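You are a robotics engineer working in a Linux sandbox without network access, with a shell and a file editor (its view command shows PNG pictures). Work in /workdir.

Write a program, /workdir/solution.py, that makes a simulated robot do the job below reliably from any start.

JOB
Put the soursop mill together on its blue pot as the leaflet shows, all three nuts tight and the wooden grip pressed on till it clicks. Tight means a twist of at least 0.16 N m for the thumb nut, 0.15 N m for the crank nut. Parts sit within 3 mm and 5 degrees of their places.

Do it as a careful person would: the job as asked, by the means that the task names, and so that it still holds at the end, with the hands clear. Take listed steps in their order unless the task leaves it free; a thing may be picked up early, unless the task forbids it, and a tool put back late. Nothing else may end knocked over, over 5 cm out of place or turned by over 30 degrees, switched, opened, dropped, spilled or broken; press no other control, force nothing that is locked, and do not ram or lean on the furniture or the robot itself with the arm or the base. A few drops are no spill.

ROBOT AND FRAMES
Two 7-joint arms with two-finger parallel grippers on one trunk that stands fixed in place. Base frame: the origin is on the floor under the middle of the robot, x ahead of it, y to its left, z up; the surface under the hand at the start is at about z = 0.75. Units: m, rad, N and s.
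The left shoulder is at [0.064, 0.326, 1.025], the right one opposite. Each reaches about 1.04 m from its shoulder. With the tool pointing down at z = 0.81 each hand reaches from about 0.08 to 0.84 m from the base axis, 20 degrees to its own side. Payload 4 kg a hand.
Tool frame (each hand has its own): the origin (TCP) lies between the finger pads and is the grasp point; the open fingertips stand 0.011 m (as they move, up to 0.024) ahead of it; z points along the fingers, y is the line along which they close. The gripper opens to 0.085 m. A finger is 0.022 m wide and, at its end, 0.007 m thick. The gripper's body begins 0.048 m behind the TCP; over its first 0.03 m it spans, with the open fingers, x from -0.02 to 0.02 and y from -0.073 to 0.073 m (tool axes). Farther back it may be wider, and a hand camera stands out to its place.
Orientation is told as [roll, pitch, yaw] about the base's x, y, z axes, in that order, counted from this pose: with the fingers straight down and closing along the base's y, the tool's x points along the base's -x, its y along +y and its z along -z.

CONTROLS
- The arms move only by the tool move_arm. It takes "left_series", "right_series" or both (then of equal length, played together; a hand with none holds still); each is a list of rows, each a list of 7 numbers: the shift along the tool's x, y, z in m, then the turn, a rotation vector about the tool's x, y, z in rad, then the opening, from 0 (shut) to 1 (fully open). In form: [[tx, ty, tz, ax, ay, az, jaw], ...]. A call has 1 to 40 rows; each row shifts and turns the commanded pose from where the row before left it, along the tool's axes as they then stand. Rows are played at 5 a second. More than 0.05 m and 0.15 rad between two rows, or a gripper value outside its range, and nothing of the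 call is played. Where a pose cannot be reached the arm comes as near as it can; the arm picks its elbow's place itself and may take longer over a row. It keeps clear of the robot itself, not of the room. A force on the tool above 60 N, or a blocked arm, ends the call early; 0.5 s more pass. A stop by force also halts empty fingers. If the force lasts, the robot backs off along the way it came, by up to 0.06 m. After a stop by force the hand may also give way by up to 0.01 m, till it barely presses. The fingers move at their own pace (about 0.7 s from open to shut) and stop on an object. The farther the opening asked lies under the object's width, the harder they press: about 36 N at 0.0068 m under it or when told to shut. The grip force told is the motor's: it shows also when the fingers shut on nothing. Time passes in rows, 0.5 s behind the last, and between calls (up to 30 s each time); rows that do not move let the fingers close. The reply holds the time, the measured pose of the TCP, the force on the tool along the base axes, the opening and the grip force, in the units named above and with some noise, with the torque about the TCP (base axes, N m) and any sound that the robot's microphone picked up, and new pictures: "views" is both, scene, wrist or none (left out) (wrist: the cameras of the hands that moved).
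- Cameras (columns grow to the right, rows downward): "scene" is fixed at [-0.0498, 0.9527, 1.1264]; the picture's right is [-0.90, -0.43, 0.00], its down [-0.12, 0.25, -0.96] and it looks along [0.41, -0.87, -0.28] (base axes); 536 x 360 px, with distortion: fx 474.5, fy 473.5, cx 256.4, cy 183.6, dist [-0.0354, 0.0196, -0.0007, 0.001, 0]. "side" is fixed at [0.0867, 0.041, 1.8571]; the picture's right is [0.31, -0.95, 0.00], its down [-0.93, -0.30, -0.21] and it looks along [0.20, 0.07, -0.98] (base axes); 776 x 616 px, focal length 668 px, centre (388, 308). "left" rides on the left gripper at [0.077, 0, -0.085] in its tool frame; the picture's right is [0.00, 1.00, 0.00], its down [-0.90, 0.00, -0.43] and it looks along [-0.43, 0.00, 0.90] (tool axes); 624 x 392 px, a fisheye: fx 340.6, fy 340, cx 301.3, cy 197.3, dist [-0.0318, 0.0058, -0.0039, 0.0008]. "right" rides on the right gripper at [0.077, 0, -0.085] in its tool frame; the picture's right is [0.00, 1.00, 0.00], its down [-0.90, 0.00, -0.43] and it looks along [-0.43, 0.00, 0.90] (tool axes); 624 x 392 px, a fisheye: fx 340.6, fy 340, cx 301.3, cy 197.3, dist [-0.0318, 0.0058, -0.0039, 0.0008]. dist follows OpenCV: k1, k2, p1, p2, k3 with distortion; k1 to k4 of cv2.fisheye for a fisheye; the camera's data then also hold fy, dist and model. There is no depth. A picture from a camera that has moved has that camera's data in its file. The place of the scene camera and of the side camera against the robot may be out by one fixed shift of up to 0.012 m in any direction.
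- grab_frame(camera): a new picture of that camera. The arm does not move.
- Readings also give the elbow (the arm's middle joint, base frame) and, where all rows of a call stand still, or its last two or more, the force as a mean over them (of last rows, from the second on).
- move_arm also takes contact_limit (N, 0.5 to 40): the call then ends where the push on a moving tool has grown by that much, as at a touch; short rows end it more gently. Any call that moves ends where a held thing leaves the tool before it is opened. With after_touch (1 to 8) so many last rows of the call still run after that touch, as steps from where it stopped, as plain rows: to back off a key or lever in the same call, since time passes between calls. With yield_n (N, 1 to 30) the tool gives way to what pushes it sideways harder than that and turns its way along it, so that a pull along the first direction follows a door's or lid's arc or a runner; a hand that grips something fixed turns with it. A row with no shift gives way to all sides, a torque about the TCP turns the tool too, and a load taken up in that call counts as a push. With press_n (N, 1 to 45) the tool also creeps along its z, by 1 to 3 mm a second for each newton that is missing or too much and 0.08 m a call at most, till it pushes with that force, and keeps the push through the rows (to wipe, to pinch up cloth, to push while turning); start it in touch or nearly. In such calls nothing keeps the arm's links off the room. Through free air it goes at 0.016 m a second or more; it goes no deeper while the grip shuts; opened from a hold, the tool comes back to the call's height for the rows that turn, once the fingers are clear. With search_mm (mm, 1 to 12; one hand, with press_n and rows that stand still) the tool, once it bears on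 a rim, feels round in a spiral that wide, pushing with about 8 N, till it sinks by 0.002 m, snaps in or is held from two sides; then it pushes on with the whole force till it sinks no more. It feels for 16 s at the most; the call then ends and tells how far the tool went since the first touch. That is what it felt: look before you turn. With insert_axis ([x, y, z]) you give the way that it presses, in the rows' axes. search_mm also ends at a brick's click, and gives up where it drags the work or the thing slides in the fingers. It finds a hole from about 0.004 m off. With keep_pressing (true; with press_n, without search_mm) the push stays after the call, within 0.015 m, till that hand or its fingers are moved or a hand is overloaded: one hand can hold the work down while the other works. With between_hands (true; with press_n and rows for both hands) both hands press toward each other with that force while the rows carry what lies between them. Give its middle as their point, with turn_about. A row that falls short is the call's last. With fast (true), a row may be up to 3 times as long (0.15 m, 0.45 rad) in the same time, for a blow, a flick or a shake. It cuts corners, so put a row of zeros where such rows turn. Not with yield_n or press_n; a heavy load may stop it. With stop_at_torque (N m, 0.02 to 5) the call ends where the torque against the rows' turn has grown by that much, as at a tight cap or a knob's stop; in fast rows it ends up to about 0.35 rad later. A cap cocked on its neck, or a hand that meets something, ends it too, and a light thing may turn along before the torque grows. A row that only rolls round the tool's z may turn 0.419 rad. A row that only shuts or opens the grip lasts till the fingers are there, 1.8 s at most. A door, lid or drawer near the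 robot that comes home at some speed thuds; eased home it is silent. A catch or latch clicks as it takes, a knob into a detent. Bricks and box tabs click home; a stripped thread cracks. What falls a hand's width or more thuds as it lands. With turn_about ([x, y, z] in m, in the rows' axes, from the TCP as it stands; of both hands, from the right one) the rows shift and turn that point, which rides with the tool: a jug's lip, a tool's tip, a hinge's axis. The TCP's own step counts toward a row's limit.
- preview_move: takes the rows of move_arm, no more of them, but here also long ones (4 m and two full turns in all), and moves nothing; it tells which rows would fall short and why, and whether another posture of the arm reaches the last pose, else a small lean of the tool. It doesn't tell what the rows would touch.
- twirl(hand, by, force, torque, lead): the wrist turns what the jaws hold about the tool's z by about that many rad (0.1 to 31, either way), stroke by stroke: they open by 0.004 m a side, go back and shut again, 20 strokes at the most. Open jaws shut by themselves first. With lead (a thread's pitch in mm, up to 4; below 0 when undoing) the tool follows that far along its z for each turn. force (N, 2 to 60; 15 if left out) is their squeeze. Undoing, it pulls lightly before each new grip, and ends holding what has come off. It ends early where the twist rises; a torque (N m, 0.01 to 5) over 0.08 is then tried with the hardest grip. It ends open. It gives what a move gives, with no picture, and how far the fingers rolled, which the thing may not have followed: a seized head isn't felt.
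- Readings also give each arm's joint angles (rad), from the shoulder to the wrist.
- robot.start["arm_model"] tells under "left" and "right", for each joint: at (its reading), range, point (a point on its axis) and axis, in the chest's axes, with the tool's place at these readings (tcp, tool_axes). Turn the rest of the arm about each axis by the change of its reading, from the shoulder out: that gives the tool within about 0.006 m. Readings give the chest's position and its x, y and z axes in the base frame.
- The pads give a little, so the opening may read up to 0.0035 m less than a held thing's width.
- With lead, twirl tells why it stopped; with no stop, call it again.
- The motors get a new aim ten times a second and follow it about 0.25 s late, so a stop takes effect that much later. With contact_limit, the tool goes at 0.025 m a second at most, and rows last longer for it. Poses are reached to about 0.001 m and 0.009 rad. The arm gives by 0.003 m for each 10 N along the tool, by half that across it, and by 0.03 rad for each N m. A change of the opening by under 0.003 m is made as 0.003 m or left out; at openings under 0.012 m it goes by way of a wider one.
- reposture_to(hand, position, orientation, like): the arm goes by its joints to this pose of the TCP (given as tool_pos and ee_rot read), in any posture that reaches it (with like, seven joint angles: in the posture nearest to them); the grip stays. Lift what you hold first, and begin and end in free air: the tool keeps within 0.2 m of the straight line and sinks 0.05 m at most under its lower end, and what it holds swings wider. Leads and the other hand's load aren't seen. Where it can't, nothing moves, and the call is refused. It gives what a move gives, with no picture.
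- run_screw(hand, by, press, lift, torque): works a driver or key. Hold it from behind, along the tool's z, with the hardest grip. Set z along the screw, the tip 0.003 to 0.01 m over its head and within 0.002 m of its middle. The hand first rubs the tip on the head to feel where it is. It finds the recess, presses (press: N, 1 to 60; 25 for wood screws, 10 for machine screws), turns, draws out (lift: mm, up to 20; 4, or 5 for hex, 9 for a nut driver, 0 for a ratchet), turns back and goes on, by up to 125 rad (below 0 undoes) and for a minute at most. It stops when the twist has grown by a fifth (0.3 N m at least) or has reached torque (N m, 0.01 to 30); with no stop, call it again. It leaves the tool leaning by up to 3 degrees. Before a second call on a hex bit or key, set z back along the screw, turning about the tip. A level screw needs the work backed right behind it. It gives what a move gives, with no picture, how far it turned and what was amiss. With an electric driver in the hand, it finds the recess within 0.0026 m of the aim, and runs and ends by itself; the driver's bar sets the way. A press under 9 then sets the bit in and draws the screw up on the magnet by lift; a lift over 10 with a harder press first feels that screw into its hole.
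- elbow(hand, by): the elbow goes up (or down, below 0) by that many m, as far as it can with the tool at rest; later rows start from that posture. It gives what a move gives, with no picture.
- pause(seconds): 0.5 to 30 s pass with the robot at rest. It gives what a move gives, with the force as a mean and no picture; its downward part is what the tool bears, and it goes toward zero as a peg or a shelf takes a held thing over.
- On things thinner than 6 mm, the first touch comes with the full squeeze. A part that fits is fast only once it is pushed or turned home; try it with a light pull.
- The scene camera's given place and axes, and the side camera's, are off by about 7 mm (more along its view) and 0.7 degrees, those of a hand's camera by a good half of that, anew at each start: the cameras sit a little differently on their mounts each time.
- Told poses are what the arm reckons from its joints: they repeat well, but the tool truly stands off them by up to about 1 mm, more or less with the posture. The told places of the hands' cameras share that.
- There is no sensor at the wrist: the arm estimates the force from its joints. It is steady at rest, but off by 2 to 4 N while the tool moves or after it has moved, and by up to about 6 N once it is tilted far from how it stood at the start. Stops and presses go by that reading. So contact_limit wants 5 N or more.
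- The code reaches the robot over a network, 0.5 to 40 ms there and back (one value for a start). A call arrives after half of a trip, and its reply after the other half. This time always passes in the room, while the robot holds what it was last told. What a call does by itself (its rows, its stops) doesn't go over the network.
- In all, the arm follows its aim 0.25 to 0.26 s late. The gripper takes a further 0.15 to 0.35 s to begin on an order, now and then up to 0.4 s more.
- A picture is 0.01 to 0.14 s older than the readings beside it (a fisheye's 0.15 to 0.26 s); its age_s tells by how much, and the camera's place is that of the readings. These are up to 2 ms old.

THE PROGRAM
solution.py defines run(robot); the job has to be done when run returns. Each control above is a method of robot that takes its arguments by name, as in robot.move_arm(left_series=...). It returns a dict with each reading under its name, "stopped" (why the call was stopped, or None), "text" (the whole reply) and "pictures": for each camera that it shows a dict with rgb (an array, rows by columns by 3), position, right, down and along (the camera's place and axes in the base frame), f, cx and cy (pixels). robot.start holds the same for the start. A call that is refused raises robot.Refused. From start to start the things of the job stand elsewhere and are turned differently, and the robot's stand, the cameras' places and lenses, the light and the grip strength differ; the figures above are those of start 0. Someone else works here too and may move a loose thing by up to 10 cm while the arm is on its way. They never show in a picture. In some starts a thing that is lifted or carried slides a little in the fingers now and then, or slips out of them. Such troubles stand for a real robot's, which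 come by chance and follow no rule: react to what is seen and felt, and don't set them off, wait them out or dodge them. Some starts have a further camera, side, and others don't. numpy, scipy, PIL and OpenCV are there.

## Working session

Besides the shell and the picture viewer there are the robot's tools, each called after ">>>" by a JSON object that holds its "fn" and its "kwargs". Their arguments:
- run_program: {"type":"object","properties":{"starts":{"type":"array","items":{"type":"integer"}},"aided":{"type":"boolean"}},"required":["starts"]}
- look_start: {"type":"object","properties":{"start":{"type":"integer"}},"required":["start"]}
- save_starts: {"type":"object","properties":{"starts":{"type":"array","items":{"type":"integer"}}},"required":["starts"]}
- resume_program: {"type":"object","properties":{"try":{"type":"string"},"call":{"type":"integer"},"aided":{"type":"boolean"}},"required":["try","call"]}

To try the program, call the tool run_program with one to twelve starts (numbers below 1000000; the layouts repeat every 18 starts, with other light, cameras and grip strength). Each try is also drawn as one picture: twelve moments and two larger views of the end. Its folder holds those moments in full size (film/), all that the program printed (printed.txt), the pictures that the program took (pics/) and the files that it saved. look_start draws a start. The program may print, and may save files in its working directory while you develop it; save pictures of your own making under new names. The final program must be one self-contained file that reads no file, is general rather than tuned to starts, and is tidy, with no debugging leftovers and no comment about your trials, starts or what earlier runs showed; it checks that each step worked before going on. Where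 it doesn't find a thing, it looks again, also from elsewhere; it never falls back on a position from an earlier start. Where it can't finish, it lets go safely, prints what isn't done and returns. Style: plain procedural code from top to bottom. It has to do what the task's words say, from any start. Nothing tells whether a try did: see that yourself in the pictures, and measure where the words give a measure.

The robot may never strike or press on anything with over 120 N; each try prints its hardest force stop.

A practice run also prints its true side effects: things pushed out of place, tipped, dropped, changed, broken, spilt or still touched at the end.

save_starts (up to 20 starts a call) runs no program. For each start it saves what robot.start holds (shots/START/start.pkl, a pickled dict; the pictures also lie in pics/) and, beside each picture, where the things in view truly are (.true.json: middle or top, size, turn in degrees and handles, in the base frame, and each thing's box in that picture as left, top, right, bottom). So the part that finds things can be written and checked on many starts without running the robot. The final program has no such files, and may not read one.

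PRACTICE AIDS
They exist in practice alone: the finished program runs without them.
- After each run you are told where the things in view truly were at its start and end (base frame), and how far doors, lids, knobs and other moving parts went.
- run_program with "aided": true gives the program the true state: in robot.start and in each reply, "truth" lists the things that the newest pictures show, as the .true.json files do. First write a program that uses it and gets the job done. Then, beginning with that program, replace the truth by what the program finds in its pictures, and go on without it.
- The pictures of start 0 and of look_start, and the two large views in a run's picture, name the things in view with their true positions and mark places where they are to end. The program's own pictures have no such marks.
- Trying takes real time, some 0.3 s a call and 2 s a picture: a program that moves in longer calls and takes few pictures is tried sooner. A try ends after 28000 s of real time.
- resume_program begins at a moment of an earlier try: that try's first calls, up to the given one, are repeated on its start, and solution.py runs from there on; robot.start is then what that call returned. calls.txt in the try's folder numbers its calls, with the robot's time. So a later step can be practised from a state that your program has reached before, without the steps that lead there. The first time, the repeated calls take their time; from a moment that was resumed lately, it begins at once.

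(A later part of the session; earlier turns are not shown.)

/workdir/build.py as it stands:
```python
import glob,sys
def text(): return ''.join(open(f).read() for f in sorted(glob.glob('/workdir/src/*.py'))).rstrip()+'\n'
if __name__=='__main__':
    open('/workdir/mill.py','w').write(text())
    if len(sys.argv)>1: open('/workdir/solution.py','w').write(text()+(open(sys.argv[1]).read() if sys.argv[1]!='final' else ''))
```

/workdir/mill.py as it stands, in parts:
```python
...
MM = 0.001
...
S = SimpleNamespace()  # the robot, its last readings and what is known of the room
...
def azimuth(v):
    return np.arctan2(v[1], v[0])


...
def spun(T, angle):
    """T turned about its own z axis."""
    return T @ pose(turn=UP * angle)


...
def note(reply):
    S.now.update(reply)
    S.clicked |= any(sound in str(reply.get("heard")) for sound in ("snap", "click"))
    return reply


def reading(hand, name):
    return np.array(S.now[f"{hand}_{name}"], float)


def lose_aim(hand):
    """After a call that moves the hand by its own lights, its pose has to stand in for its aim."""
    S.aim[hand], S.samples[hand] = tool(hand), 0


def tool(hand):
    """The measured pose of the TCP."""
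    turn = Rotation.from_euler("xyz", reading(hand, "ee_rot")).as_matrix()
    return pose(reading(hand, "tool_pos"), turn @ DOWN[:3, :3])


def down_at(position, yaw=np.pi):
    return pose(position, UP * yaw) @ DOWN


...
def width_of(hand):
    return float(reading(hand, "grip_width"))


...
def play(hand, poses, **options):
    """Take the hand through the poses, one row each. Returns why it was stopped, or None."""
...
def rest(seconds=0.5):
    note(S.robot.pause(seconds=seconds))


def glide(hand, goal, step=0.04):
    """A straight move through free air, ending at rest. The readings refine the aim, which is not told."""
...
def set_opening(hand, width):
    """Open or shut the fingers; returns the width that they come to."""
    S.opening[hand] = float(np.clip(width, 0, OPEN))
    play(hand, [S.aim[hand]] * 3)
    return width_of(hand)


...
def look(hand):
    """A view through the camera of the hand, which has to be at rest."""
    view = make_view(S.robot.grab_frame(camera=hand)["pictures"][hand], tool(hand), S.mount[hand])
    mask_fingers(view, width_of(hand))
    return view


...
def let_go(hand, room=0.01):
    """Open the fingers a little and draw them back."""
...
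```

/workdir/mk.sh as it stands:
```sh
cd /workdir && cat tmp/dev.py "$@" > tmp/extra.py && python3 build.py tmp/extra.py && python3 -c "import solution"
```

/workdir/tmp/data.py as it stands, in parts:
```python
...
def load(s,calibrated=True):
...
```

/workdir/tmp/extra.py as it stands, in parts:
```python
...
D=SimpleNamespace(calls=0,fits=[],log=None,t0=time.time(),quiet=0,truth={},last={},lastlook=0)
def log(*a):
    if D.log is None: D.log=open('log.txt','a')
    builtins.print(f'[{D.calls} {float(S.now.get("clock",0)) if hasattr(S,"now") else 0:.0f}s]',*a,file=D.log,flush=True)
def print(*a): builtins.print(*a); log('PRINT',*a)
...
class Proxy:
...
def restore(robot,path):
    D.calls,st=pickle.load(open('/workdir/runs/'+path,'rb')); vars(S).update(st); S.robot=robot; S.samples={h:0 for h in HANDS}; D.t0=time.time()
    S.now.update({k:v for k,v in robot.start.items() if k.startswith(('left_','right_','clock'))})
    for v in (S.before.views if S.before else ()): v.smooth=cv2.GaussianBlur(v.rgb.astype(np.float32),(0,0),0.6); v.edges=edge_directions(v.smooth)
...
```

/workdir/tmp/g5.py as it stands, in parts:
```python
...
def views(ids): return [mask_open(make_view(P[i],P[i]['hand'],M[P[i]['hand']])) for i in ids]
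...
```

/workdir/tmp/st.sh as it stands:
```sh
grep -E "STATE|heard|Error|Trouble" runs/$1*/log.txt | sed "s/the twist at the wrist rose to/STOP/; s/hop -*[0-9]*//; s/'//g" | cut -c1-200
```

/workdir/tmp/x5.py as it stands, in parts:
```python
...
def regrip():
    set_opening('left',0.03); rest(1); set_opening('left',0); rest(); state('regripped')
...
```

```bash
cd /workdir && for r in 018_start36 018_start38 018_start41 018_start40 019_start45 019_start49 019_start50 019_start51 019_start52 019_start57; do echo == $r; grep -E "fit crank |onseat crank|fit shaft" runs/$r/log.txt | tail -9 | sed 's/TRUE-ME/T/; s/ m \[.*\] T/ T/; s/\[[0-9]*, [0-9]*, [0-9]*\]//; s/ d \[[^]]*\]//' | cut -c1-175 | awk 'NR>=2 && NR<=7'; done
```

```text
== 018_start36
[972 2181s]   fit crank  [478.4 115.1 890.7] tilt 3.0@34 yaw 53.3 T [-0.9 -0.2 -0.2] tilt 3 yaw 53.0
[1020 2258s]   fit crank  [479.1 115.3 890.4] tilt 1.6@37 yaw 54.8 T [-0.7  0.3 -0.6] tilt 3 yaw 55.0
[1034 2277s]   fit crank  [479.1 116.1 890.2] tilt 0.6@63 yaw 53.5 T [-1.   0.  -0.9] tilt 3 yaw 53.0
[1048 2297s]   fit crank  [479.1 115.9 890. ] tilt 0.8@8 yaw 53.2 T [-1.3 -0.6 -0.8] tilt 3 yaw 53.0
[1062 2317s]   fit crank  [479.3 116.1 890.1] tilt 0.5@-31 yaw 52.1 T [-0.9 -0.4 -1.1] tilt 3 yaw 52.0
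[1076 2338s]   fit crank  [479.6 116.  890. ] tilt 0.0@-59 yaw 50.1 T [-0.8 -0.6 -1. ] tilt 3 yaw 50.0
== 018_start38
[1282 2780s]   fit crank  [588.   36.9 890.2] tilt 1.8@27 yaw 50.4 T [-0.4  0.1 -0.3] tilt 2 yaw 50.0
[1282 2780s] onseat crank nut score 0.21 off [ 0.3 -0.  -1.6] tilt 0.6 yaw 49.7 seat [588.3  37.1 902.2] tilt 0.0@0 yaw 50.4 T [-0.5  0.9  1.5] tilt 2 yaw -157.0
[1465 3118s]   fit crank  [587.8  36.8 890. ] tilt 1.7@25 yaw 50.2 T [-0.3  0.3 -0.2] tilt 2 yaw 50.0
[1465 3118s] onseat crank nut score 0.21 off [ 0.4 -0.1 -0.9] tilt 1.2 yaw 49.7 seat [588.1  36.9 902. ] tilt 0.0@0 yaw 50.2 T [-0.3  1.1  0.9] tilt 2 yaw -157.0
[1639 3434s]   fit crank  [588.   36.8 890.1] tilt 1.7@26 yaw 50.5 T [-0.4  0.2 -0.3] tilt 2 yaw 50.0
[1639 3434s] onseat crank nut score 0.21 off [ 0.1 -0.2 -1.4] tilt 1.0 yaw 49.8 seat [588.3  37.  902.1] tilt 0.0@0 yaw 50.5 T [-0.4  1.1  1.4] tilt 2 yaw -157.0
== 018_start41
[842 1900s] onseat crank nut score 0.28 off [ 0.3 -0.3 -0.6] tilt 1.9 yaw 54.8 seat [540.5 140.1 904.2] tilt 0.0@0 yaw 58.4 T [-0.9  0.9 -1.5] tilt 2 yaw -144.0
[851 1915s]   fit crank  [540.3 139.8 892.5] tilt 3.4@70 yaw 58.3 T [-0.4  0.3 -1.8] tilt 2 yaw 58.0
[897 1995s]   fit crank  [539.8 138.6 892.9] tilt 3.0@71 yaw 59.0 T [-0.6  0.5 -2.4] tilt 3 yaw 58.0
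[911 2017s]   fit crank  [539.5 138.5 892.4] tilt 2.9@80 yaw 59.0 T [-0.2  0.5 -2.1] tilt 3 yaw 58.0
[925 2038s]   fit crank  [539.2 138.5 892.1] tilt 2.8@85 yaw 59.3 T [ 0.3  0.5 -1.9] tilt 3 yaw 59.0
[939 2056s]   fit crank  [539.2 138.5 892.2] tilt 2.5@84 yaw 59.7 T [ 0.5  0.5 -2.1] tilt 3 yaw 59.0
== 018_start40
[1336 2795s]   fit crank  [489.9  30.7 888.5] tilt 1.1@82 yaw 43.5 T [-0.5  0.5  1. ] tilt 2 yaw 44.0
[1336 2795s] onseat crank nut score 0.23 off [-0.1 -0.1 -1.1] tilt 0.8 yaw 43.8 seat [489.9  30.9 900.5] tilt 0.0@0 yaw 43.5 T [-0.   1.2  2.7] tilt 2 yaw 132.0
[1514 3093s]   fit crank  [490.   30.7 888.5] tilt 1.2@67 yaw 43.6 T [-0.6  0.5  1.1] tilt 2 yaw 44.0
[1514 3093s] onseat crank nut score 0.23 off [-0.3 -0.1 -1.2] tilt 1.4 yaw 44.0 seat [490.1  30.9 900.5] tilt 0.0@0 yaw 43.6 T [-0.   1.1  2.8] tilt 2 yaw 132.0
[1691 3398s]   fit crank  [490.1  30.8 888.4] tilt 1.2@65 yaw 43.6 T [-0.7  0.4  1.2] tilt 2 yaw 44.0
[1691 3398s] onseat crank nut score 0.24 off [-0.5  0.1 -1.2] tilt 0.6 yaw 44.1 seat [490.2  31.  900.3] tilt 0.0@0 yaw 43.6 T [0.2 1.  2.9] tilt 2 yaw 132.0
== 019_start45
[681 1499s] onseat crank nut score 0.12 off [ 1.4  0.2 -1.7] tilt 0.7 yaw 70.8 seat [380.7  42.3 901.5] tilt 0.0@0 yaw 62.0 T [ 168.  -301.5 -141.7] tilt 0 yaw -41.0
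[694 1526s]   fit crank nut [694] [ 549.3 -258.9  758.3] tilt 0.0@-121 yaw 18.9 T [ 0.7 -0.1 -0.3] tilt 0 yaw -41.0
[756 1841s]   fit crank  [378.4  43.8 890.1] tilt 1.5@62 yaw 62.7 T [-0.6  0.7 -0.4] tilt 0 yaw 62.0
[756 1841s] onseat crank nut score 0.51 off [-0.6  0.2 -0.3] tilt 0.3 yaw 35.4 seat [378.6  44.1 902.1] tilt 0.0@0 yaw 62.7 T [0.1 0.6 0.3] tilt 0 yaw 96.0
[765 1856s]   fit crank  [378.3  44.5 889.4] tilt 1.0@26 yaw 62.3 T [-0.6  0.3  0. ] tilt 0 yaw 62.0
[813 1938s]   fit crank  [378.6  45.4 888.9] tilt 1.6@19 yaw 62.4 T [-0.1  0.4 -0.2] tilt 3 yaw 62.0
== 019_start49
[619 1407s]   fit crank  [407.5 134.7 889.7] tilt 6.2@71 yaw 77.9 T [ 0.1 -0.8  0.4] tilt 7 yaw 78.0
[619 1407s] onseat crank nut score 0.18 off [-0.  -0.3  0.3] tilt 1.2 yaw 81.8 seat [407.9 135.9 901.6] tilt 0.0@0 yaw 77.9 T [ 149.3 -282.7 -143.9] tilt 0 yaw -178.0
[632 1433s]   fit crank nut [632] [ 557.1 -147.2  758.2] tilt 0.0@-119 yaw 2.0 T [-0.1  0.2 -0.1] tilt 0 yaw -178.0
[694 1740s]   fit crank  [404.9 135.5 890.6] tilt 2.2@71 yaw 77.6 T [-0.2 -0.7 -0.5] tilt 1 yaw 77.0
[694 1740s] onseat crank nut score 0.57 off [-0.6  0.2 -0.6] tilt 0.4 yaw 78.6 seat [405.1 135.9 902.6] tilt 0.0@0 yaw 77.6 T [-0.4 -0.1  0.1] tilt 1 yaw -41.0
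[703 1756s]   fit crank  [404.1 136.2 889.7] tilt 1.9@32 yaw 77.1 T [ 0.2 -1.   0. ] tilt 1 yaw 77.0
== 019_start50
[776 1581s] onseat crank nut score 0.16 off [ 1.2  2.  -4.3] tilt 1.2 yaw 45.0 seat [497.6  56.7 901.9] tilt 0.0@0 yaw 75.3 T [  78.2 -214.9 -139.5] tilt 0 yaw 167.0
[789 1606s]   fit crank nut [789] [ 577.3 -156.1  758.2] tilt 0.0@-150 yaw -13.4 T [-0.3  0.1 -0.1] tilt 0 yaw 167.0
[853 1913s]   fit crank  [496.9  55.3 890.9] tilt 3.6@79 yaw 76.2 T [-0.8 -0.7 -0.1] tilt 1 yaw 75.0
[853 1913s] onseat crank nut score 0.42 off [-0.9 -0.2 -1.3] tilt 0.7 yaw 64.3 seat [497.1  56.1 902.9] tilt 0.0@0 yaw 76.2 T [-0.3  0.   0.4] tilt 1 yaw -57.0
[862 1926s]   fit crank  [496.5  55.9 890.1] tilt 2.9@64 yaw 75.7 T [-0.8 -1.   0.4] tilt 1 yaw 75.0
[911 2004s]   fit crank  [496.3  56.7 889.4] tilt 4.1@46 yaw 75.4 T [-0.2 -0.8  0.4] tilt 3 yaw 75.0
== 019_start51
[909 2087s]   fit crank  [566.1 -16.4 889.6] tilt 0.5@66 yaw 63.5 T [-0.8 -0.1 -0.3] tilt 0 yaw 63.0
[909 2087s] onseat crank nut score 0.56 off [-0.4  0.1  0.3] tilt 0.5 yaw 50.5 seat [566.2 -16.3 901.6] tilt 0.0@0 yaw 63.5 T [0.3 0.1 0.2] tilt 0 yaw -130.0
[918 2100s]   fit crank  [565.9 -15.8 889.1] tilt 1.4@1 yaw 63.2 T [-1.  -0.5  0.3] tilt 0 yaw 63.0
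[963 2173s]   fit crank  [567.  -14.2 888.5] tilt 1.5@17 yaw 62.4 T [-0.5  0.   1. ] tilt 3 yaw 62.0
[972 2186s]   fit crank  [567.1 -13.7 888.3] tilt 0.9@31 yaw 62.2 T [-0.5 -0.5  1.1] tilt 3 yaw 62.0
[995 2227s]   fit crank  [566.9 -13.7 888.1] tilt 1.3@57 yaw 60.4 T [-1.1 -0.2  1.6] tilt 2 yaw 60.0
== 019_start52
[786 1716s]   fit crank nut [786] [ 528.4 -242.1  757.1] tilt 0.0@149 yaw 10.2 T [-1.4  0.1  1. ] tilt 0 yaw -110.0
[848 2021s]   fit crank  [593.2  19.3 888.2] tilt 2.8@83 yaw 73.2 T [-1.5 -1.1  2.2] tilt 1 yaw 72.0
[848 2021s] onseat crank nut score 0.46 off [-0.4 -0.3 -0.1] tilt 0.5 yaw 89.4 seat [593.3  19.9 900.2] tilt 0.0@0 yaw 73.2 T [-1.9  0.3  2. ] tilt 1 yaw 28.0
[857 2034s]   fit crank  [593.4  20.  887.5] tilt 1.4@68 yaw 72.9 T [-1.8 -1.4  2.2] tilt 1 yaw 72.0
[899 2102s]   fit crank  [593.5  20.8 887.4] tilt 1.6@48 yaw 72.9 T [-2.1 -1.1  2.4] tilt 2 yaw 72.0
[908 2115s]   fit crank  [593.7  21.1 887.2] tilt 2.0@44 yaw 73.1 T [-2.3 -1.5  2.7] tilt 2 yaw 72.0
== 019_start57
[770 1849s]   fit crank  [500.3  88.1 890.6] tilt 2.2@54 yaw 75.1 T [ 0.1 -0.9 -0.6] tilt 2 yaw 74.0
[770 1849s] onseat crank nut score 0.56 off [-0.4  0.2  0.5] tilt 1.3 yaw 59.7 seat [500.5  88.5 902.6] tilt 0.0@0 yaw 75.1 T [-0.1 -0.9 -1.1] tilt 2 yaw 0.0
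[779 1863s]   fit crank  [499.9  88.6 890. ] tilt 2.2@41 yaw 74.8 T [ 0.2 -1.3 -0.1] tilt 2 yaw 74.0
[821 1929s]   fit crank  [499.   88.3 889.2] tilt 3.0@34 yaw 74.9 T [-0.1 -1.   0. ] tilt 3 yaw 74.0
[830 1941s]   fit crank  [498.7  88.7 888.7] tilt 3.2@32 yaw 74.6 T [ 0.1 -1.4  0.5] tilt 3 yaw 74.0
[853 1984s]   fit crank  [499.   88.6 888.7] tilt 1.4@59 yaw 66.9 T [-0.3 -0.9  1.1] tilt 2 yaw 66.0
```

```bash
cd /workdir && cat > tmp/x7.py <<'E'
START=int(os.getcwd().split('start')[-1]) if 'start' in os.getcwd() else 0
class Done(Exception): pass
_adv=advance
def advance(name): return _adv(name) if name in ('hopper','first thumb nut') else True
def stand_up(name): return True
def state(tag,h):
    look(h); hp=[x for x in D.truth if x['name']=='mill hopper'][0]; n=max([x for x in D.truth if x['name']=='thumb nut'],key=lambda x:x['centre'][2])
    log('STATE',tag,f"hop {hp['yaw']:.0f} nut-hop {(n['yaw']-hp['yaw'])%360:.0f} z{n['centre'][2]*1000:.0f} {n['foot_top_z']} tilt {n['tilt']}")
def screw_down(hand,name,seat):
    height=tool(hand)[2,3]; total=0; state('start',hand)
    def tw(**k):
        nonlocal height,total
        reply=note(S.robot.twirl(hand=hand,lead=1.0,**k)); lose_aim(hand); S.opening[hand]=width_of(hand); total+=reply['fingers rolled']
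        height=height-reply['fingers rolled']/(2*np.pi)*MM
        glide(hand,down_at([*tool(hand)[:2,3],height],azimuth(-tool(hand)[:3,0])))
        state(f"{k} rolled {np.degrees(reply['fingers rolled']):.0f} total {np.degrees(total):.0f} {(reply['stopped'] or '')[:30]}",hand); return reply['stopped']
    for by in (0.3,1.2,12,12,9): tw(by=by,torque=0.1)
    for i in range(6):
        if tw(by=2.5,torque=0.1): break
    else:
        for i in range(4):
            if tw(by=9,torque=0.1): break
    for tq in (0.15,0.2,0.28,0.28,0.4): tw(by=0.6,torque=tq,force=40)
    raise Done()
_run2=run
def run(robot):
    try: _run2(robot)
    except Done: pass
E
sh mk.sh tmp/x7.py
```

```text
(no output)
```

>>> {"fn": "run_program", "kwargs": {"starts": [45,49], "aided": true}}

```text
start 45: the program ran to its end; ended at 564 s after 204 calls; force stops 0; side effects: none; picture: runs/031_start45/film.png
truly, at the start (base frame, m): enamel catch pot middle [0.379, 0.042, 0.785], turned 157.0 degrees; mill hopper middle [0.568, 0.404, 0.799], turned -16.0 degrees; sieve disc middle [0.319, 0.271, 0.768], turned -16.0 degrees; red paddle rotor middle [0.418, -0.432, 0.801], turned -28.0 degrees; coil spring middle [0.574, -0.152, 0.769], turned 140.0 degrees; brass bush middle [0.362, -0.402, 0.759], turned 180.0 degrees; bridge bar middle [0.315, -0.251, 0.771], turned -98.0 degrees; crank arm middle [0.44, -0.125, 0.772], turned 56.0 degrees; thumb nut middle [0.302, 0.381, 0.766], turned 62.0 degrees; thumb nut middle [0.36, 0.48, 0.761], turned 31.0 degrees; crank nut middle [0.55, -0.259, 0.767], turned -41.0 degrees; wooden crank grip middle [0.424, -0.266, 0.771], turned -156.0 degrees; soursop mill parts board middle [0.424, -0.266, 0.764], turned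 -98.0 degrees; soursop mill parts board middle [0.444, 0.335, 0.754], turned -90.0 degrees; soursop mill leaflet middle [0.751, 0.006, 0.883], turned -95.0 degrees
truly, at the end (base frame, m): enamel catch pot middle [0.348, 0.074, 0.785], turned 141.0 degrees; mill hopper middle [0.347, 0.075, 0.841], turned 29.0 degrees; sieve disc middle [0.319, 0.271, 0.768], turned -16.0 degrees; red paddle rotor middle [0.418, -0.432, 0.801], turned -28.0 degrees; coil spring middle [0.574, -0.152, 0.769], turned 140.0 degrees; brass bush middle [0.362, -0.402, 0.759], turned 180.0 degrees; bridge bar middle [0.315, -0.251, 0.771], turned -98.0 degrees; crank arm middle [0.44, -0.125, 0.772], turned 56.0 degrees; thumb nut middle [0.426, 0.119, 0.88], turned 29.0 degrees; thumb nut middle [0.36, 0.48, 0.761], turned 31.0 degrees; crank nut middle [0.55, -0.259, 0.767], turned -41.0 degrees; wooden crank grip middle [0.424, -0.266, 0.771], turned -156.0 degrees; soursop mill parts board middle [0.444, 0.335, 0.754], turned -90.0 degrees; soursop mill leaflet middle [0.751, 0.006, 0.883], turned -95.0 degrees; soursop mill parts board middle [0.424, -0.266, 0.764], turned -98.0 degrees

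start 49: the program ran to its end; ended at 558 s after 204 calls; force stops 0; side effects: none; picture: runs/031_start49/film.png
truly, at the start (base frame, m): enamel catch pot middle [0.405, 0.134, 0.785], turned -16.0 degrees; mill hopper middle [0.53, 0.505, 0.799], turned 175.0 degrees; sieve disc middle [0.353, 0.37, 0.768], turned -87.0 degrees; red paddle rotor middle [0.489, -0.227, 0.809], turned 5.0 degrees; coil spring middle [0.465, -0.356, 0.761], turned 50.0 degrees; brass bush middle [0.532, -0.101, 0.763], turned -175.0 degrees; bridge bar middle [0.321, -0.191, 0.771], turned -87.0 degrees; crank arm middle [0.572, -0.046, 0.773], turned 63.0 degrees; thumb nut middle [0.298, 0.456, 0.766], turned 77.0 degrees; thumb nut middle [0.376, 0.53, 0.766], turned -162.0 degrees; crank nut middle [0.557, -0.147, 0.767], turned -178.0 degrees; wooden crank grip middle [0.371, -0.177, 0.771], turned -66.0 degrees; soursop mill parts board middle [0.431, -0.185, 0.764], turned -87.0 degrees; soursop mill leaflet middle [0.72, 0.091, 0.883], turned -90.0 degrees; soursop mill parts board middle [0.445, 0.435, 0.754], turned -87.0 degrees
truly, at the end (base frame, m): enamel catch pot middle [0.366, 0.155, 0.785], turned -31.0 degrees; mill hopper middle [0.365, 0.156, 0.841], turned -141.0 degrees; sieve disc middle [0.353, 0.37, 0.768], turned -87.0 degrees; red paddle rotor middle [0.489, -0.227, 0.809], turned 5.0 degrees; coil spring middle [0.465, -0.356, 0.761], turned 50.0 degrees; brass bush middle [0.532, -0.101, 0.763], turned -175.0 degrees; bridge bar middle [0.321, -0.191, 0.771], turned -87.0 degrees; crank arm middle [0.572, -0.046, 0.773], turned 63.0 degrees; thumb nut middle [0.435, 0.213, 0.88], turned 46.0 degrees; thumb nut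 middle [0.376, 0.53, 0.766], turned -162.0 degrees; crank nut middle [0.557, -0.147, 0.767], turned -178.0 degrees; wooden crank grip middle [0.371, -0.177, 0.771], turned -66.0 degrees; soursop mill parts board middle [0.445, 0.435, 0.754], turned -87.0 degrees; soursop mill leaflet middle [0.72, 0.091, 0.883], turned -90.0 degrees; soursop mill parts board middle [0.431, -0.185, 0.764], turned -87.0 degrees
```

```bash
cd /workdir; for r in 031_start45 031_start49; do echo == $r; sh tmp/st.sh $r | sed 's/STATE //' | cut -c1-200; done
```

```text
== 031_start45
[156 267s] start  nut-hop 0 z886 [0.878, 0.894] tilt 0
[160 274s] {by: 0.3, torque: 0.1} rolled 17 total 17   nut-hop 344 z886 [0.878, 0.894] tilt 0
[164 282s] {by: 1.2, torque: 0.1} rolled 69 total 86   nut-hop 275 z886 [0.878, 0.894] tilt 0
[168 334s] {by: 12, torque: 0.1} rolled 688 total 774   nut-hop 308 z884 [0.876, 0.892] tilt 0
[172 394s] {by: 12, torque: 0.1} rolled 688 total 1462   nut-hop 342 z882 [0.874, 0.89] tilt 0
[176 441s] {by: 9, torque: 0.1} rolled 516 total 1978   nut-hop 187 z880 [0.872, 0.888] tilt 0
[180 460s] {by: 2.5, torque: 0.1} rolled 143 total 2121   nut-hop 44 z880 [0.872, 0.888] tilt 0
[184 474s] {by: 2.5, torque: 0.1} rolled 21 total 2142 STOP  nut-hop 9 z880 [0.872, 0.888] tilt 0
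[188 496s] {by: 0.6, torque: 0.15, force: 40} rolled 2 total 2144 STOP  nut-hop 1 z880 [0.872, 0.888] tilt 0
[192 518s] {by: 0.6, torque: 0.2, force: 40} rolled 16 total 2160 STOP  nut-hop 0 z880 [0.872, 0.888] tilt 0
[196 533s] {by: 0.6, torque: 0.28, force: 40} rolled 2 total 2162 STOP  nut-hop 0 z880 [0.872, 0.888] tilt 0
[200 548s] {by: 0.6, torque: 0.28, force: 40} rolled 2 total 2164 STOP  nut-hop 0 z880 [0.872, 0.888] tilt 0
[204 564s] {by: 0.6, torque: 0.4, force: 40} rolled 34 total 2198   nut-hop 0 z880 [0.872, 0.888] tilt 0
== 031_start49
[156 262s] start  nut-hop 186 z886 [0.878, 0.894] tilt 0
[160 268s] {by: 0.3, torque: 0.1} rolled 17 total 17   nut-hop 169 z886 [0.878, 0.894] tilt 0
[164 277s] {by: 1.2, torque: 0.1} rolled 69 total 86   nut-hop 100 z886 [0.878, 0.894] tilt 0
[168 329s] {by: 12, torque: 0.1} rolled 688 total 774   nut-hop 133 z884 [0.876, 0.892] tilt 0
[172 389s] {by: 12, torque: 0.1} rolled 688 total 1462   nut-hop 164 z882 [0.874, 0.89] tilt 0
[176 436s] {by: 9, torque: 0.1} rolled 516 total 1978   nut-hop 7 z880 [0.872, 0.888] tilt 0
[180 454s] {by: 2.5, torque: 0.1} rolled 143 total 2121   nut-hop 222 z880 [0.872, 0.888] tilt 0
[184 469s] {by: 2.5, torque: 0.1} rolled 12 total 2133 STOP  nut-hop 203 z880 [0.872, 0.888] tilt 0
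[188 491s] {by: 0.6, torque: 0.15, force: 40} rolled 2 total 2135 STOP  nut-hop 197 z880 [0.872, 0.888] tilt 0
[192 506s] {by: 0.6, torque: 0.2, force: 40} rolled 1 total 2136 STOP  nut-hop 187 z880 [0.872, 0.888] tilt 0
[196 520s] {by: 0.6, torque: 0.28, force: 40} rolled 2 total 2138 STOP  nut-hop 186 z880 [0.872, 0.888] tilt 0
[200 541s] {by: 0.6, torque: 0.28, force: 40} rolled 2 total 2140 STOP  nut-hop 186 z880 [0.872, 0.888] tilt 0
[204 558s] {by: 0.6, torque: 0.4, force: 40} rolled 34 total 2174   nut-hop 187 z880 [0.872, 0.888] tilt 0
```

```bash
cd /workdir
python3 - <<'E'
import pickle,glob,numpy as np
def stream(f):
    with open(f,'rb') as h:
        while True:
            try: yield pickle.load(h)
            except EOFError: return
for run,a,b in (('031_start45',130,170),('031_start49',130,170),('019_start49',380,600),('019_start45',400,640)):
    print(run); last=None
    for r in stream(f'runs/{run}/views.pkl'):
        if a<=r['id'][1]<=b and r['truth']:
            hp=[t for t in r['truth'] if t['name']=='mill hopper']; ns=[t for t in r['truth'] if t['name']=='thumb nut' and t['centre'][2]>0.85]
            if hp and ns:
                s=(hp[0]['yaw'],[(n['yaw'],(n['yaw']-hp[0]['yaw'])%360,n['tilt'],round(n['centre'][2]*1000)) for n in ns])
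                if s!=last: print(' ',r['id'][1],s)
                last=s
E
grep -E "twirl|lower|STRADDLE" runs/019_start49/log.txt | sed -n 7,22p | cut -c1-170
```

```text
031_start45
  152 (65.0, [(65.0, 0.0, 1, 911)])
  156 (65.0, [(65.0, 0.0, 0, 886)])
  160 (65.0, [(49.0, 344.0, 0, 886)])
  164 (65.0, [(-20.0, 275.0, 0, 886)])
  168 (64.0, [(12.0, 308.0, 0, 884)])
031_start49
  152 (-104.0, [(83.0, 187.0, 0, 911)])
  156 (-103.0, [(83.0, 186.0, 0, 886)])
  160 (-103.0, [(66.0, 169.0, 0, 886)])
  164 (-103.0, [(-3.0, 100.0, 0, 886)])
  168 (-104.0, [(29.0, 133.0, 0, 884)])
019_start49
  463 (-103.0, [(74.0, 177.0, 1, 912)])
  486 (-104.0, [(61.0, 165.0, 0, 880)])
  529 (-104.0, [(61.0, 165.0, 0, 880), (-166.0, 298.0, 0, 911)])
  552 (-105.0, [(59.0, 164.0, 0, 880), (178.0, 283.0, 0, 880)])
019_start45
  491 (64.0, [(62.0, 358.0, 0, 912)])
  514 (60.0, [(43.0, 343.0, 0, 880)])
  589 (60.0, [(43.0, 343.0, 0, 880), (-46.0, 254.0, 0, 911)])
  612 (58.0, [(41.0, 343.0, 0, 880), (-62.0, 240.0, 0, 880)])
[411 699s]   lower bar short -3.7 [405.3 132.2] F [0.1 0.2 2.1]
[414 705s]   lower bar short 0.5 [405.  133.1] F [-1.  -0.5  4.6]
[466 788s]   lower first thumb nut short 5.6 [426.4 220.3] F [-1.6 -1.8 -0.2]
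[467 788s] twirl {'hand': 'left', 'lead': 1.0, 'by': 15, 'torque': 0.1} |  | fingers rolled: 14.992 / strokes: 6
[470 853s] twirl {'hand': 'left', 'lead': 1.0, 'by': 15, 'torque': 0.1} |  | fingers rolled: 14.486 / strokes: 6
[473 917s] twirl {'hand': 'left', 'lead': 1.0, 'by': 15, 'torque': 0.1} | the twist at the wrist rose to the torque asked for | fingers rolled: 8.133 / strokes: 5 / stopp
[476 971s] twirl {'hand': 'left', 'lead': 1.0, 'by': 1.0, 'force': 40, 'torque': 0.28} | the twist at the wrist rose to the torque asked for | fingers rolled: 0.506 / str
[532 1076s]   lower second thumb nut short 6.3 [384.3  45.8] F [-0.8 -3.3  0. ]
[533 1076s] twirl {'hand': 'left', 'lead': 1.0, 'by': 15, 'torque': 0.1} |  | fingers rolled: 14.992 / strokes: 6
[536 1140s] twirl {'hand': 'left', 'lead': 1.0, 'by': 15, 'torque': 0.1} |  | fingers rolled: 14.661 / strokes: 6
[539 1204s] twirl {'hand': 'left', 'lead': 1.0, 'by': 15, 'torque': 0.1} | the twist at the wrist rose to the torque asked for | fingers rolled: 7.854 / strokes: 5 / stop
[542 1258s] twirl {'hand': 'left', 'lead': 1.0, 'by': 1.0, 'force': 40, 'torque': 0.28} | the twist at the wrist rose to the torque asked for | fingers rolled: 0.349 / st
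[596 1370s]   lower crank short 0.4 [407.5 133.7] F [-4.   0.8  6.1]
[646 1451s]   lower crank nut short 6.5 [407.3 135.2] F [-1.3  0.8  3.9]
[654 1463s] twirl {'hand': 'right', 'lead': 1.0, 'by': 15, 'torque': 0.1} |  | fingers rolled: 14.835 / strokes: 6
[657 1527s] twirl {'hand': 'right', 'lead': 1.0, 'by': 15, 'torque': 0.1} |  | fingers rolled: 14.992 / strokes: 6
```

```bash
cd /workdir && cat > tmp/x6.py <<'E'
START=int(os.getcwd().split('start')[-1]) if 'start' in os.getcwd() else 0
def tstate(tag,h='left'):
    look(h); hp=[x for x in D.truth if x['name']=='mill hopper'][0]; n=max([x for x in D.truth if x['name']=='thumb nut'],key=lambda x:x['centre'][2])
    log('STATE',tag,f"tool {np.degrees(azimuth(-tool(h)[:3,0])):.0f} hopper {hp['yaw']:.0f} nut {n['yaw']:.0f} nut-hop {(n['yaw']-hp['yaw'])%360:.0f} z{n['centre'][2]*1000:.0f} F",reading(h,'wrist_force'))
def step(h,deg):
    play(h,[spun(S.aim[h],a) for a in np.linspace(0,np.radians(deg),int(abs(deg)/4)+2)[1:]]); rest()
def run(robot):
    if '031' in open('/workdir/tmp/which').read():
        restore(Proxy(robot),'031_start49/cp_end.pkl'); h='left'; lose_aim(h); tstate('start')
        set_opening(h,0); rest(); tstate('shut')
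        for d in (4,4,4,4,4,-4,-4,-4,-4,-4): step(h,d); tstate(f'turn {d}')
        set_opening(h,0.04); rest(); tstate('open')
    elif START==49:
        restore(Proxy(robot),'020_start49/cp_near.pkl'); h='right'
        tw(by=15,torque=0.1); regrip()
        set_opening(h,0); rest(); state('shut')
        for d in (5,5,5,5,5,5,5,-5,-5,-5,-5): step(h,d); state(f'turn {d} tool {np.degrees(azimuth(-tool(h)[:3,0])):.0f}')
        set_opening(h,0.042); rest(); state('open')
        let_go('left',0.016); state('freed')
E
echo 031 > tmp/which; sh mk.sh tmp/x5.py tmp/x6.py
```

```text
(no output)
```

>>> {"fn": "resume_program", "kwargs": {"try": "031_start49", "call": 204, "aided": true}}

```text
start 49: the program ran to its end; ended at 583 s after 37 calls; force stops 0; side effects: none; picture: runs/032_start49/film.png
truly, at the start (base frame, m): enamel catch pot middle [0.405, 0.134, 0.785], turned -16.0 degrees; mill hopper middle [0.53, 0.505, 0.799], turned 175.0 degrees; sieve disc middle [0.353, 0.37, 0.768], turned -87.0 degrees; red paddle rotor middle [0.489, -0.227, 0.809], turned 5.0 degrees; coil spring middle [0.465, -0.356, 0.761], turned 50.0 degrees; brass bush middle [0.532, -0.101, 0.763], turned -175.0 degrees; bridge bar middle [0.321, -0.191, 0.771], turned -87.0 degrees; crank arm middle [0.572, -0.046, 0.773], turned 63.0 degrees; thumb nut middle [0.298, 0.456, 0.766], turned 77.0 degrees; thumb nut middle [0.376, 0.53, 0.766], turned -162.0 degrees; crank nut middle [0.557, -0.147, 0.767], turned -178.0 degrees; wooden crank grip middle [0.371, -0.177, 0.771], turned -66.0 degrees; soursop mill parts board middle [0.431, -0.185, 0.764], turned -87.0 degrees; soursop mill leaflet middle [0.72, 0.091, 0.883], turned -90.0 degrees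; soursop mill parts board middle [0.445, 0.435, 0.754], turned -87.0 degrees
truly, at the end (base frame, m): enamel catch pot middle [0.362, 0.16, 0.785], turned -33.0 degrees; mill hopper middle [0.363, 0.159, 0.841], turned -143.0 degrees; sieve disc middle [0.353, 0.37, 0.768], turned -87.0 degrees; red paddle rotor middle [0.489, -0.227, 0.809], turned 5.0 degrees; coil spring middle [0.465, -0.356, 0.761], turned 50.0 degrees; brass bush middle [0.532, -0.101, 0.763], turned -175.0 degrees; bridge bar middle [0.321, -0.191, 0.771], turned -87.0 degrees; crank arm middle [0.572, -0.046, 0.773], turned 63.0 degrees; thumb nut middle [0.435, 0.213, 0.88], turned 43.0 degrees; thumb nut middle [0.376, 0.53, 0.766], turned -162.0 degrees; crank nut middle [0.557, -0.147, 0.767], turned -178.0 degrees; wooden crank grip middle [0.371, -0.177, 0.771], turned -66.0 degrees; soursop mill parts board middle [0.445, 0.435, 0.754], turned -87.0 degrees; soursop mill leaflet middle [0.72, 0.091, 0.883], turned -90.0 degrees; soursop mill parts board middle [0.431, -0.185, 0.764], turned -87.0 degrees
```

```bash
cd /workdir; sh tmp/st.sh 032 | sed 's/STATE //' | cut -c1-200; echo 020 > tmp/which
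```

```text
[205 558s] start tool -33 hopper -141 nut 46 nut- z880 F [-1.6 -1.4  0.2]
[208 561s] shut tool -33 hopper -141 nut 46 nut- z880 F [-1.2 -1.2  0.6]
[211 563s] turn 4 tool -36 hopper -143 nut 43 nut- z880 F [ 0.1 -4.1  0.2]
[214 565s] turn 4 tool -40 hopper -145 nut 41 nut- z880 F [ 0.1 -4.5 -0.7]
[217 567s] turn 4 tool -44 hopper -146 nut 41 nut- z880 F [ 0.  -2.2 -0.2]
[220 569s] turn 4 tool -48 hopper -146 nut 40 nut- z880 F [-1.  -3.8 -0.6]
[223 571s] turn 4 tool -52 hopper -147 nut 40 nut- z880 F [ 1.2 -0.8 -1.1]
[226 573s] turn -4 tool -49 hopper -145 nut 42 nut- z880 F [-1.8  1.8  0.6]
[229 575s] turn -4 tool -45 hopper -144 nut 42 nut- z880 F [-0.1 -1.2 -1.4]
[232 577s] turn -4 tool -41 hopper -144 nut 43 nut- z880 F [ 0.3  1.  -0.9]
[235 579s] turn -4 tool -37 hopper -143 nut 43 nut- z880 F [-0.5 -1.8 -1. ]
[238 581s] turn -4 tool -32 hopper -143 nut 43 nut- z880 F [-1.6 -2.2  0.2]
[241 583s] open tool -32 hopper -143 nut 43 nut- z880 F [-0.8 -1.7  0.3]
```

>>> {"fn": "resume_program", "kwargs": {"try": "020_start49", "call": 510, "aided": true}}

```text
start 49: the program ran to its end; ended at 1089 s after 53 calls; force stops 0; side effects: none; picture: runs/033_start49/film.png
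truly, at the start (base frame, m): enamel catch pot middle [0.405, 0.134, 0.785], turned -16.0 degrees; mill hopper middle [0.53, 0.505, 0.799], turned 175.0 degrees; sieve disc middle [0.353, 0.37, 0.768], turned -87.0 degrees; red paddle rotor middle [0.489, -0.227, 0.809], turned 5.0 degrees; coil spring middle [0.465, -0.356, 0.761], turned 50.0 degrees; brass bush middle [0.532, -0.101, 0.763], turned -175.0 degrees; bridge bar middle [0.321, -0.191, 0.771], turned -87.0 degrees; crank arm middle [0.572, -0.046, 0.773], turned 63.0 degrees; thumb nut middle [0.298, 0.456, 0.766], turned 77.0 degrees; thumb nut middle [0.376, 0.53, 0.766], turned -162.0 degrees; crank nut middle [0.557, -0.147, 0.767], turned -178.0 degrees; wooden crank grip middle [0.371, -0.177, 0.771], turned -66.0 degrees; soursop mill parts board middle [0.431, -0.185, 0.764], turned -87.0 degrees; soursop mill leaflet middle [0.72, 0.091, 0.883], turned -90.0 degrees; soursop mill parts board middle [0.445, 0.435, 0.754], turned -87.0 degrees
truly, at the end (base frame, m): enamel catch pot middle [0.406, 0.133, 0.785], turned -16.0 degrees; mill hopper middle [0.405, 0.133, 0.841], turned -104.0 degrees; sieve disc middle [0.404, 0.132, 0.814], turned -82.0 degrees; red paddle rotor middle [0.405, 0.134, 0.861], turned 77.0 degrees; coil spring middle [0.405, 0.134, 0.845], turned 41.0 degrees; brass bush middle [0.405, 0.135, 0.861], turned -179.0 degrees; bridge bar middle [0.405, 0.134, 0.869], turned 76.0 degrees; crank arm middle [0.411, 0.164, 0.904], turned 79.0 degrees; thumb nut middle [0.298, 0.456, 0.766], turned 77.0 degrees; thumb nut middle [0.376, 0.53, 0.766], turned -162.0 degrees; crank nut middle [0.406, 0.137, 0.911], turned -160.0 degrees; wooden crank grip middle [0.376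, -0.174, 0.771], turned 12.0 degrees; soursop mill parts board middle [0.445, 0.435, 0.754], turned -87.0 degrees; soursop mill leaflet middle [0.72, 0.091, 0.883], turned -90.0 degrees; soursop mill parts board middle [0.431, -0.185, 0.764], turned -87.0 degrees
```

```bash
cd /workdir; sh tmp/st.sh 033 | sed 's/STATE //; s/\[[0-9]*, [0-9]*\] rotor/rotor/' | cut -c1-200
```

```text
[514 1051s] {by: 15, torque: 0.1} rolled 200 STOP rotor 78/t4 crank 80/t4/z904 off 2 nut-rotor 114 [406, 137, 911] FL [-1.2 -1.2  4.2]
[519 1057s] regripped rotor 77/t3 crank 79/t3/z904 off 2 nut-rotor 114 [406, 136, 911] FL [-0.5 -2.8  0. ]
[522 1060s] shut rotor 77/t3 crank 79/t3/z904 off 2 nut-rotor 114 [406, 136, 911] FL [-0.5 -3.1 -0.3]
[525 1062s] turn 5 tool 122 rotor 77/t3 crank 79/t3/z904 off 2 nut-rotor 110 [406, 136, 911] FL [-0.5 -3.3  0. ]
[528 1064s] turn 5 tool 117 rotor 77/t3 crank 79/t3/z904 off 2 nut-rotor 108 [405, 137, 911] FL [-0.9 -2.6  0.2]
[531 1066s] turn 5 tool 112 rotor 77/t3 crank 79/t3/z904 off 2 nut-rotor 105 [406, 137, 911] FL [ 0.2 -3.1 -0.2]
[534 1068s] turn 5 tool 108 rotor 77/t3 crank 79/t3/z904 off 2 nut-rotor 104 [405, 137, 911] FL [ 1.  -2.5  0.6]
[537 1070s] turn 5 tool 103 rotor 76/t3 crank 78/t3/z904 off 2 nut-rotor 105 [405, 137, 911] FL [ 0.9 -1.8  0. ]
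[540 1072s] turn 5 tool 97 rotor 76/t3 crank 78/t3/z904 off 2 nut-rotor 105 [405, 137, 911] FL [ 1.2 -2.3  0.2]
[543 1074s] turn 5 tool 92 rotor 76/t3 crank 78/t3/z904 off 2 nut-rotor 105 [405, 137, 911] FL [ 1.  -2.1  0. ]
[546 1076s] turn -5 tool 97 rotor 77/t3 crank 79/t3/z904 off 2 nut-rotor 108 [406, 137, 911] FL [-1.4 -2.7  0.5]
[549 1078s] turn -5 tool 102 rotor 77/t3 crank 79/t3/z904 off 2 nut-rotor 113 [406, 137, 911] FL [-1.3 -2.5  0.7]
[552 1080s] turn -5 tool 107 rotor 77/t3 crank 79/t3/z904 off 2 nut-rotor 118 [406, 137, 911] FL [-2.5 -3.6  1.8]
[555 1082s] turn -5 tool 112 rotor 77/t3 crank 79/t3/z904 off 2 nut-rotor 123 [406, 137, 911] FL [-2.6 -3.2  1.6]
[558 1084s] open rotor 77/t3 crank 79/t3/z904 off 2 nut-rotor 123 [406, 137, 911] FL [-2.3 -3.1  1.2]
[563 1089s] freed rotor 77/t3 crank 79/t3/z904 off 2 nut-rotor 123 [406, 137, 911] FL [-1.5 -4.7 -0.1]
```

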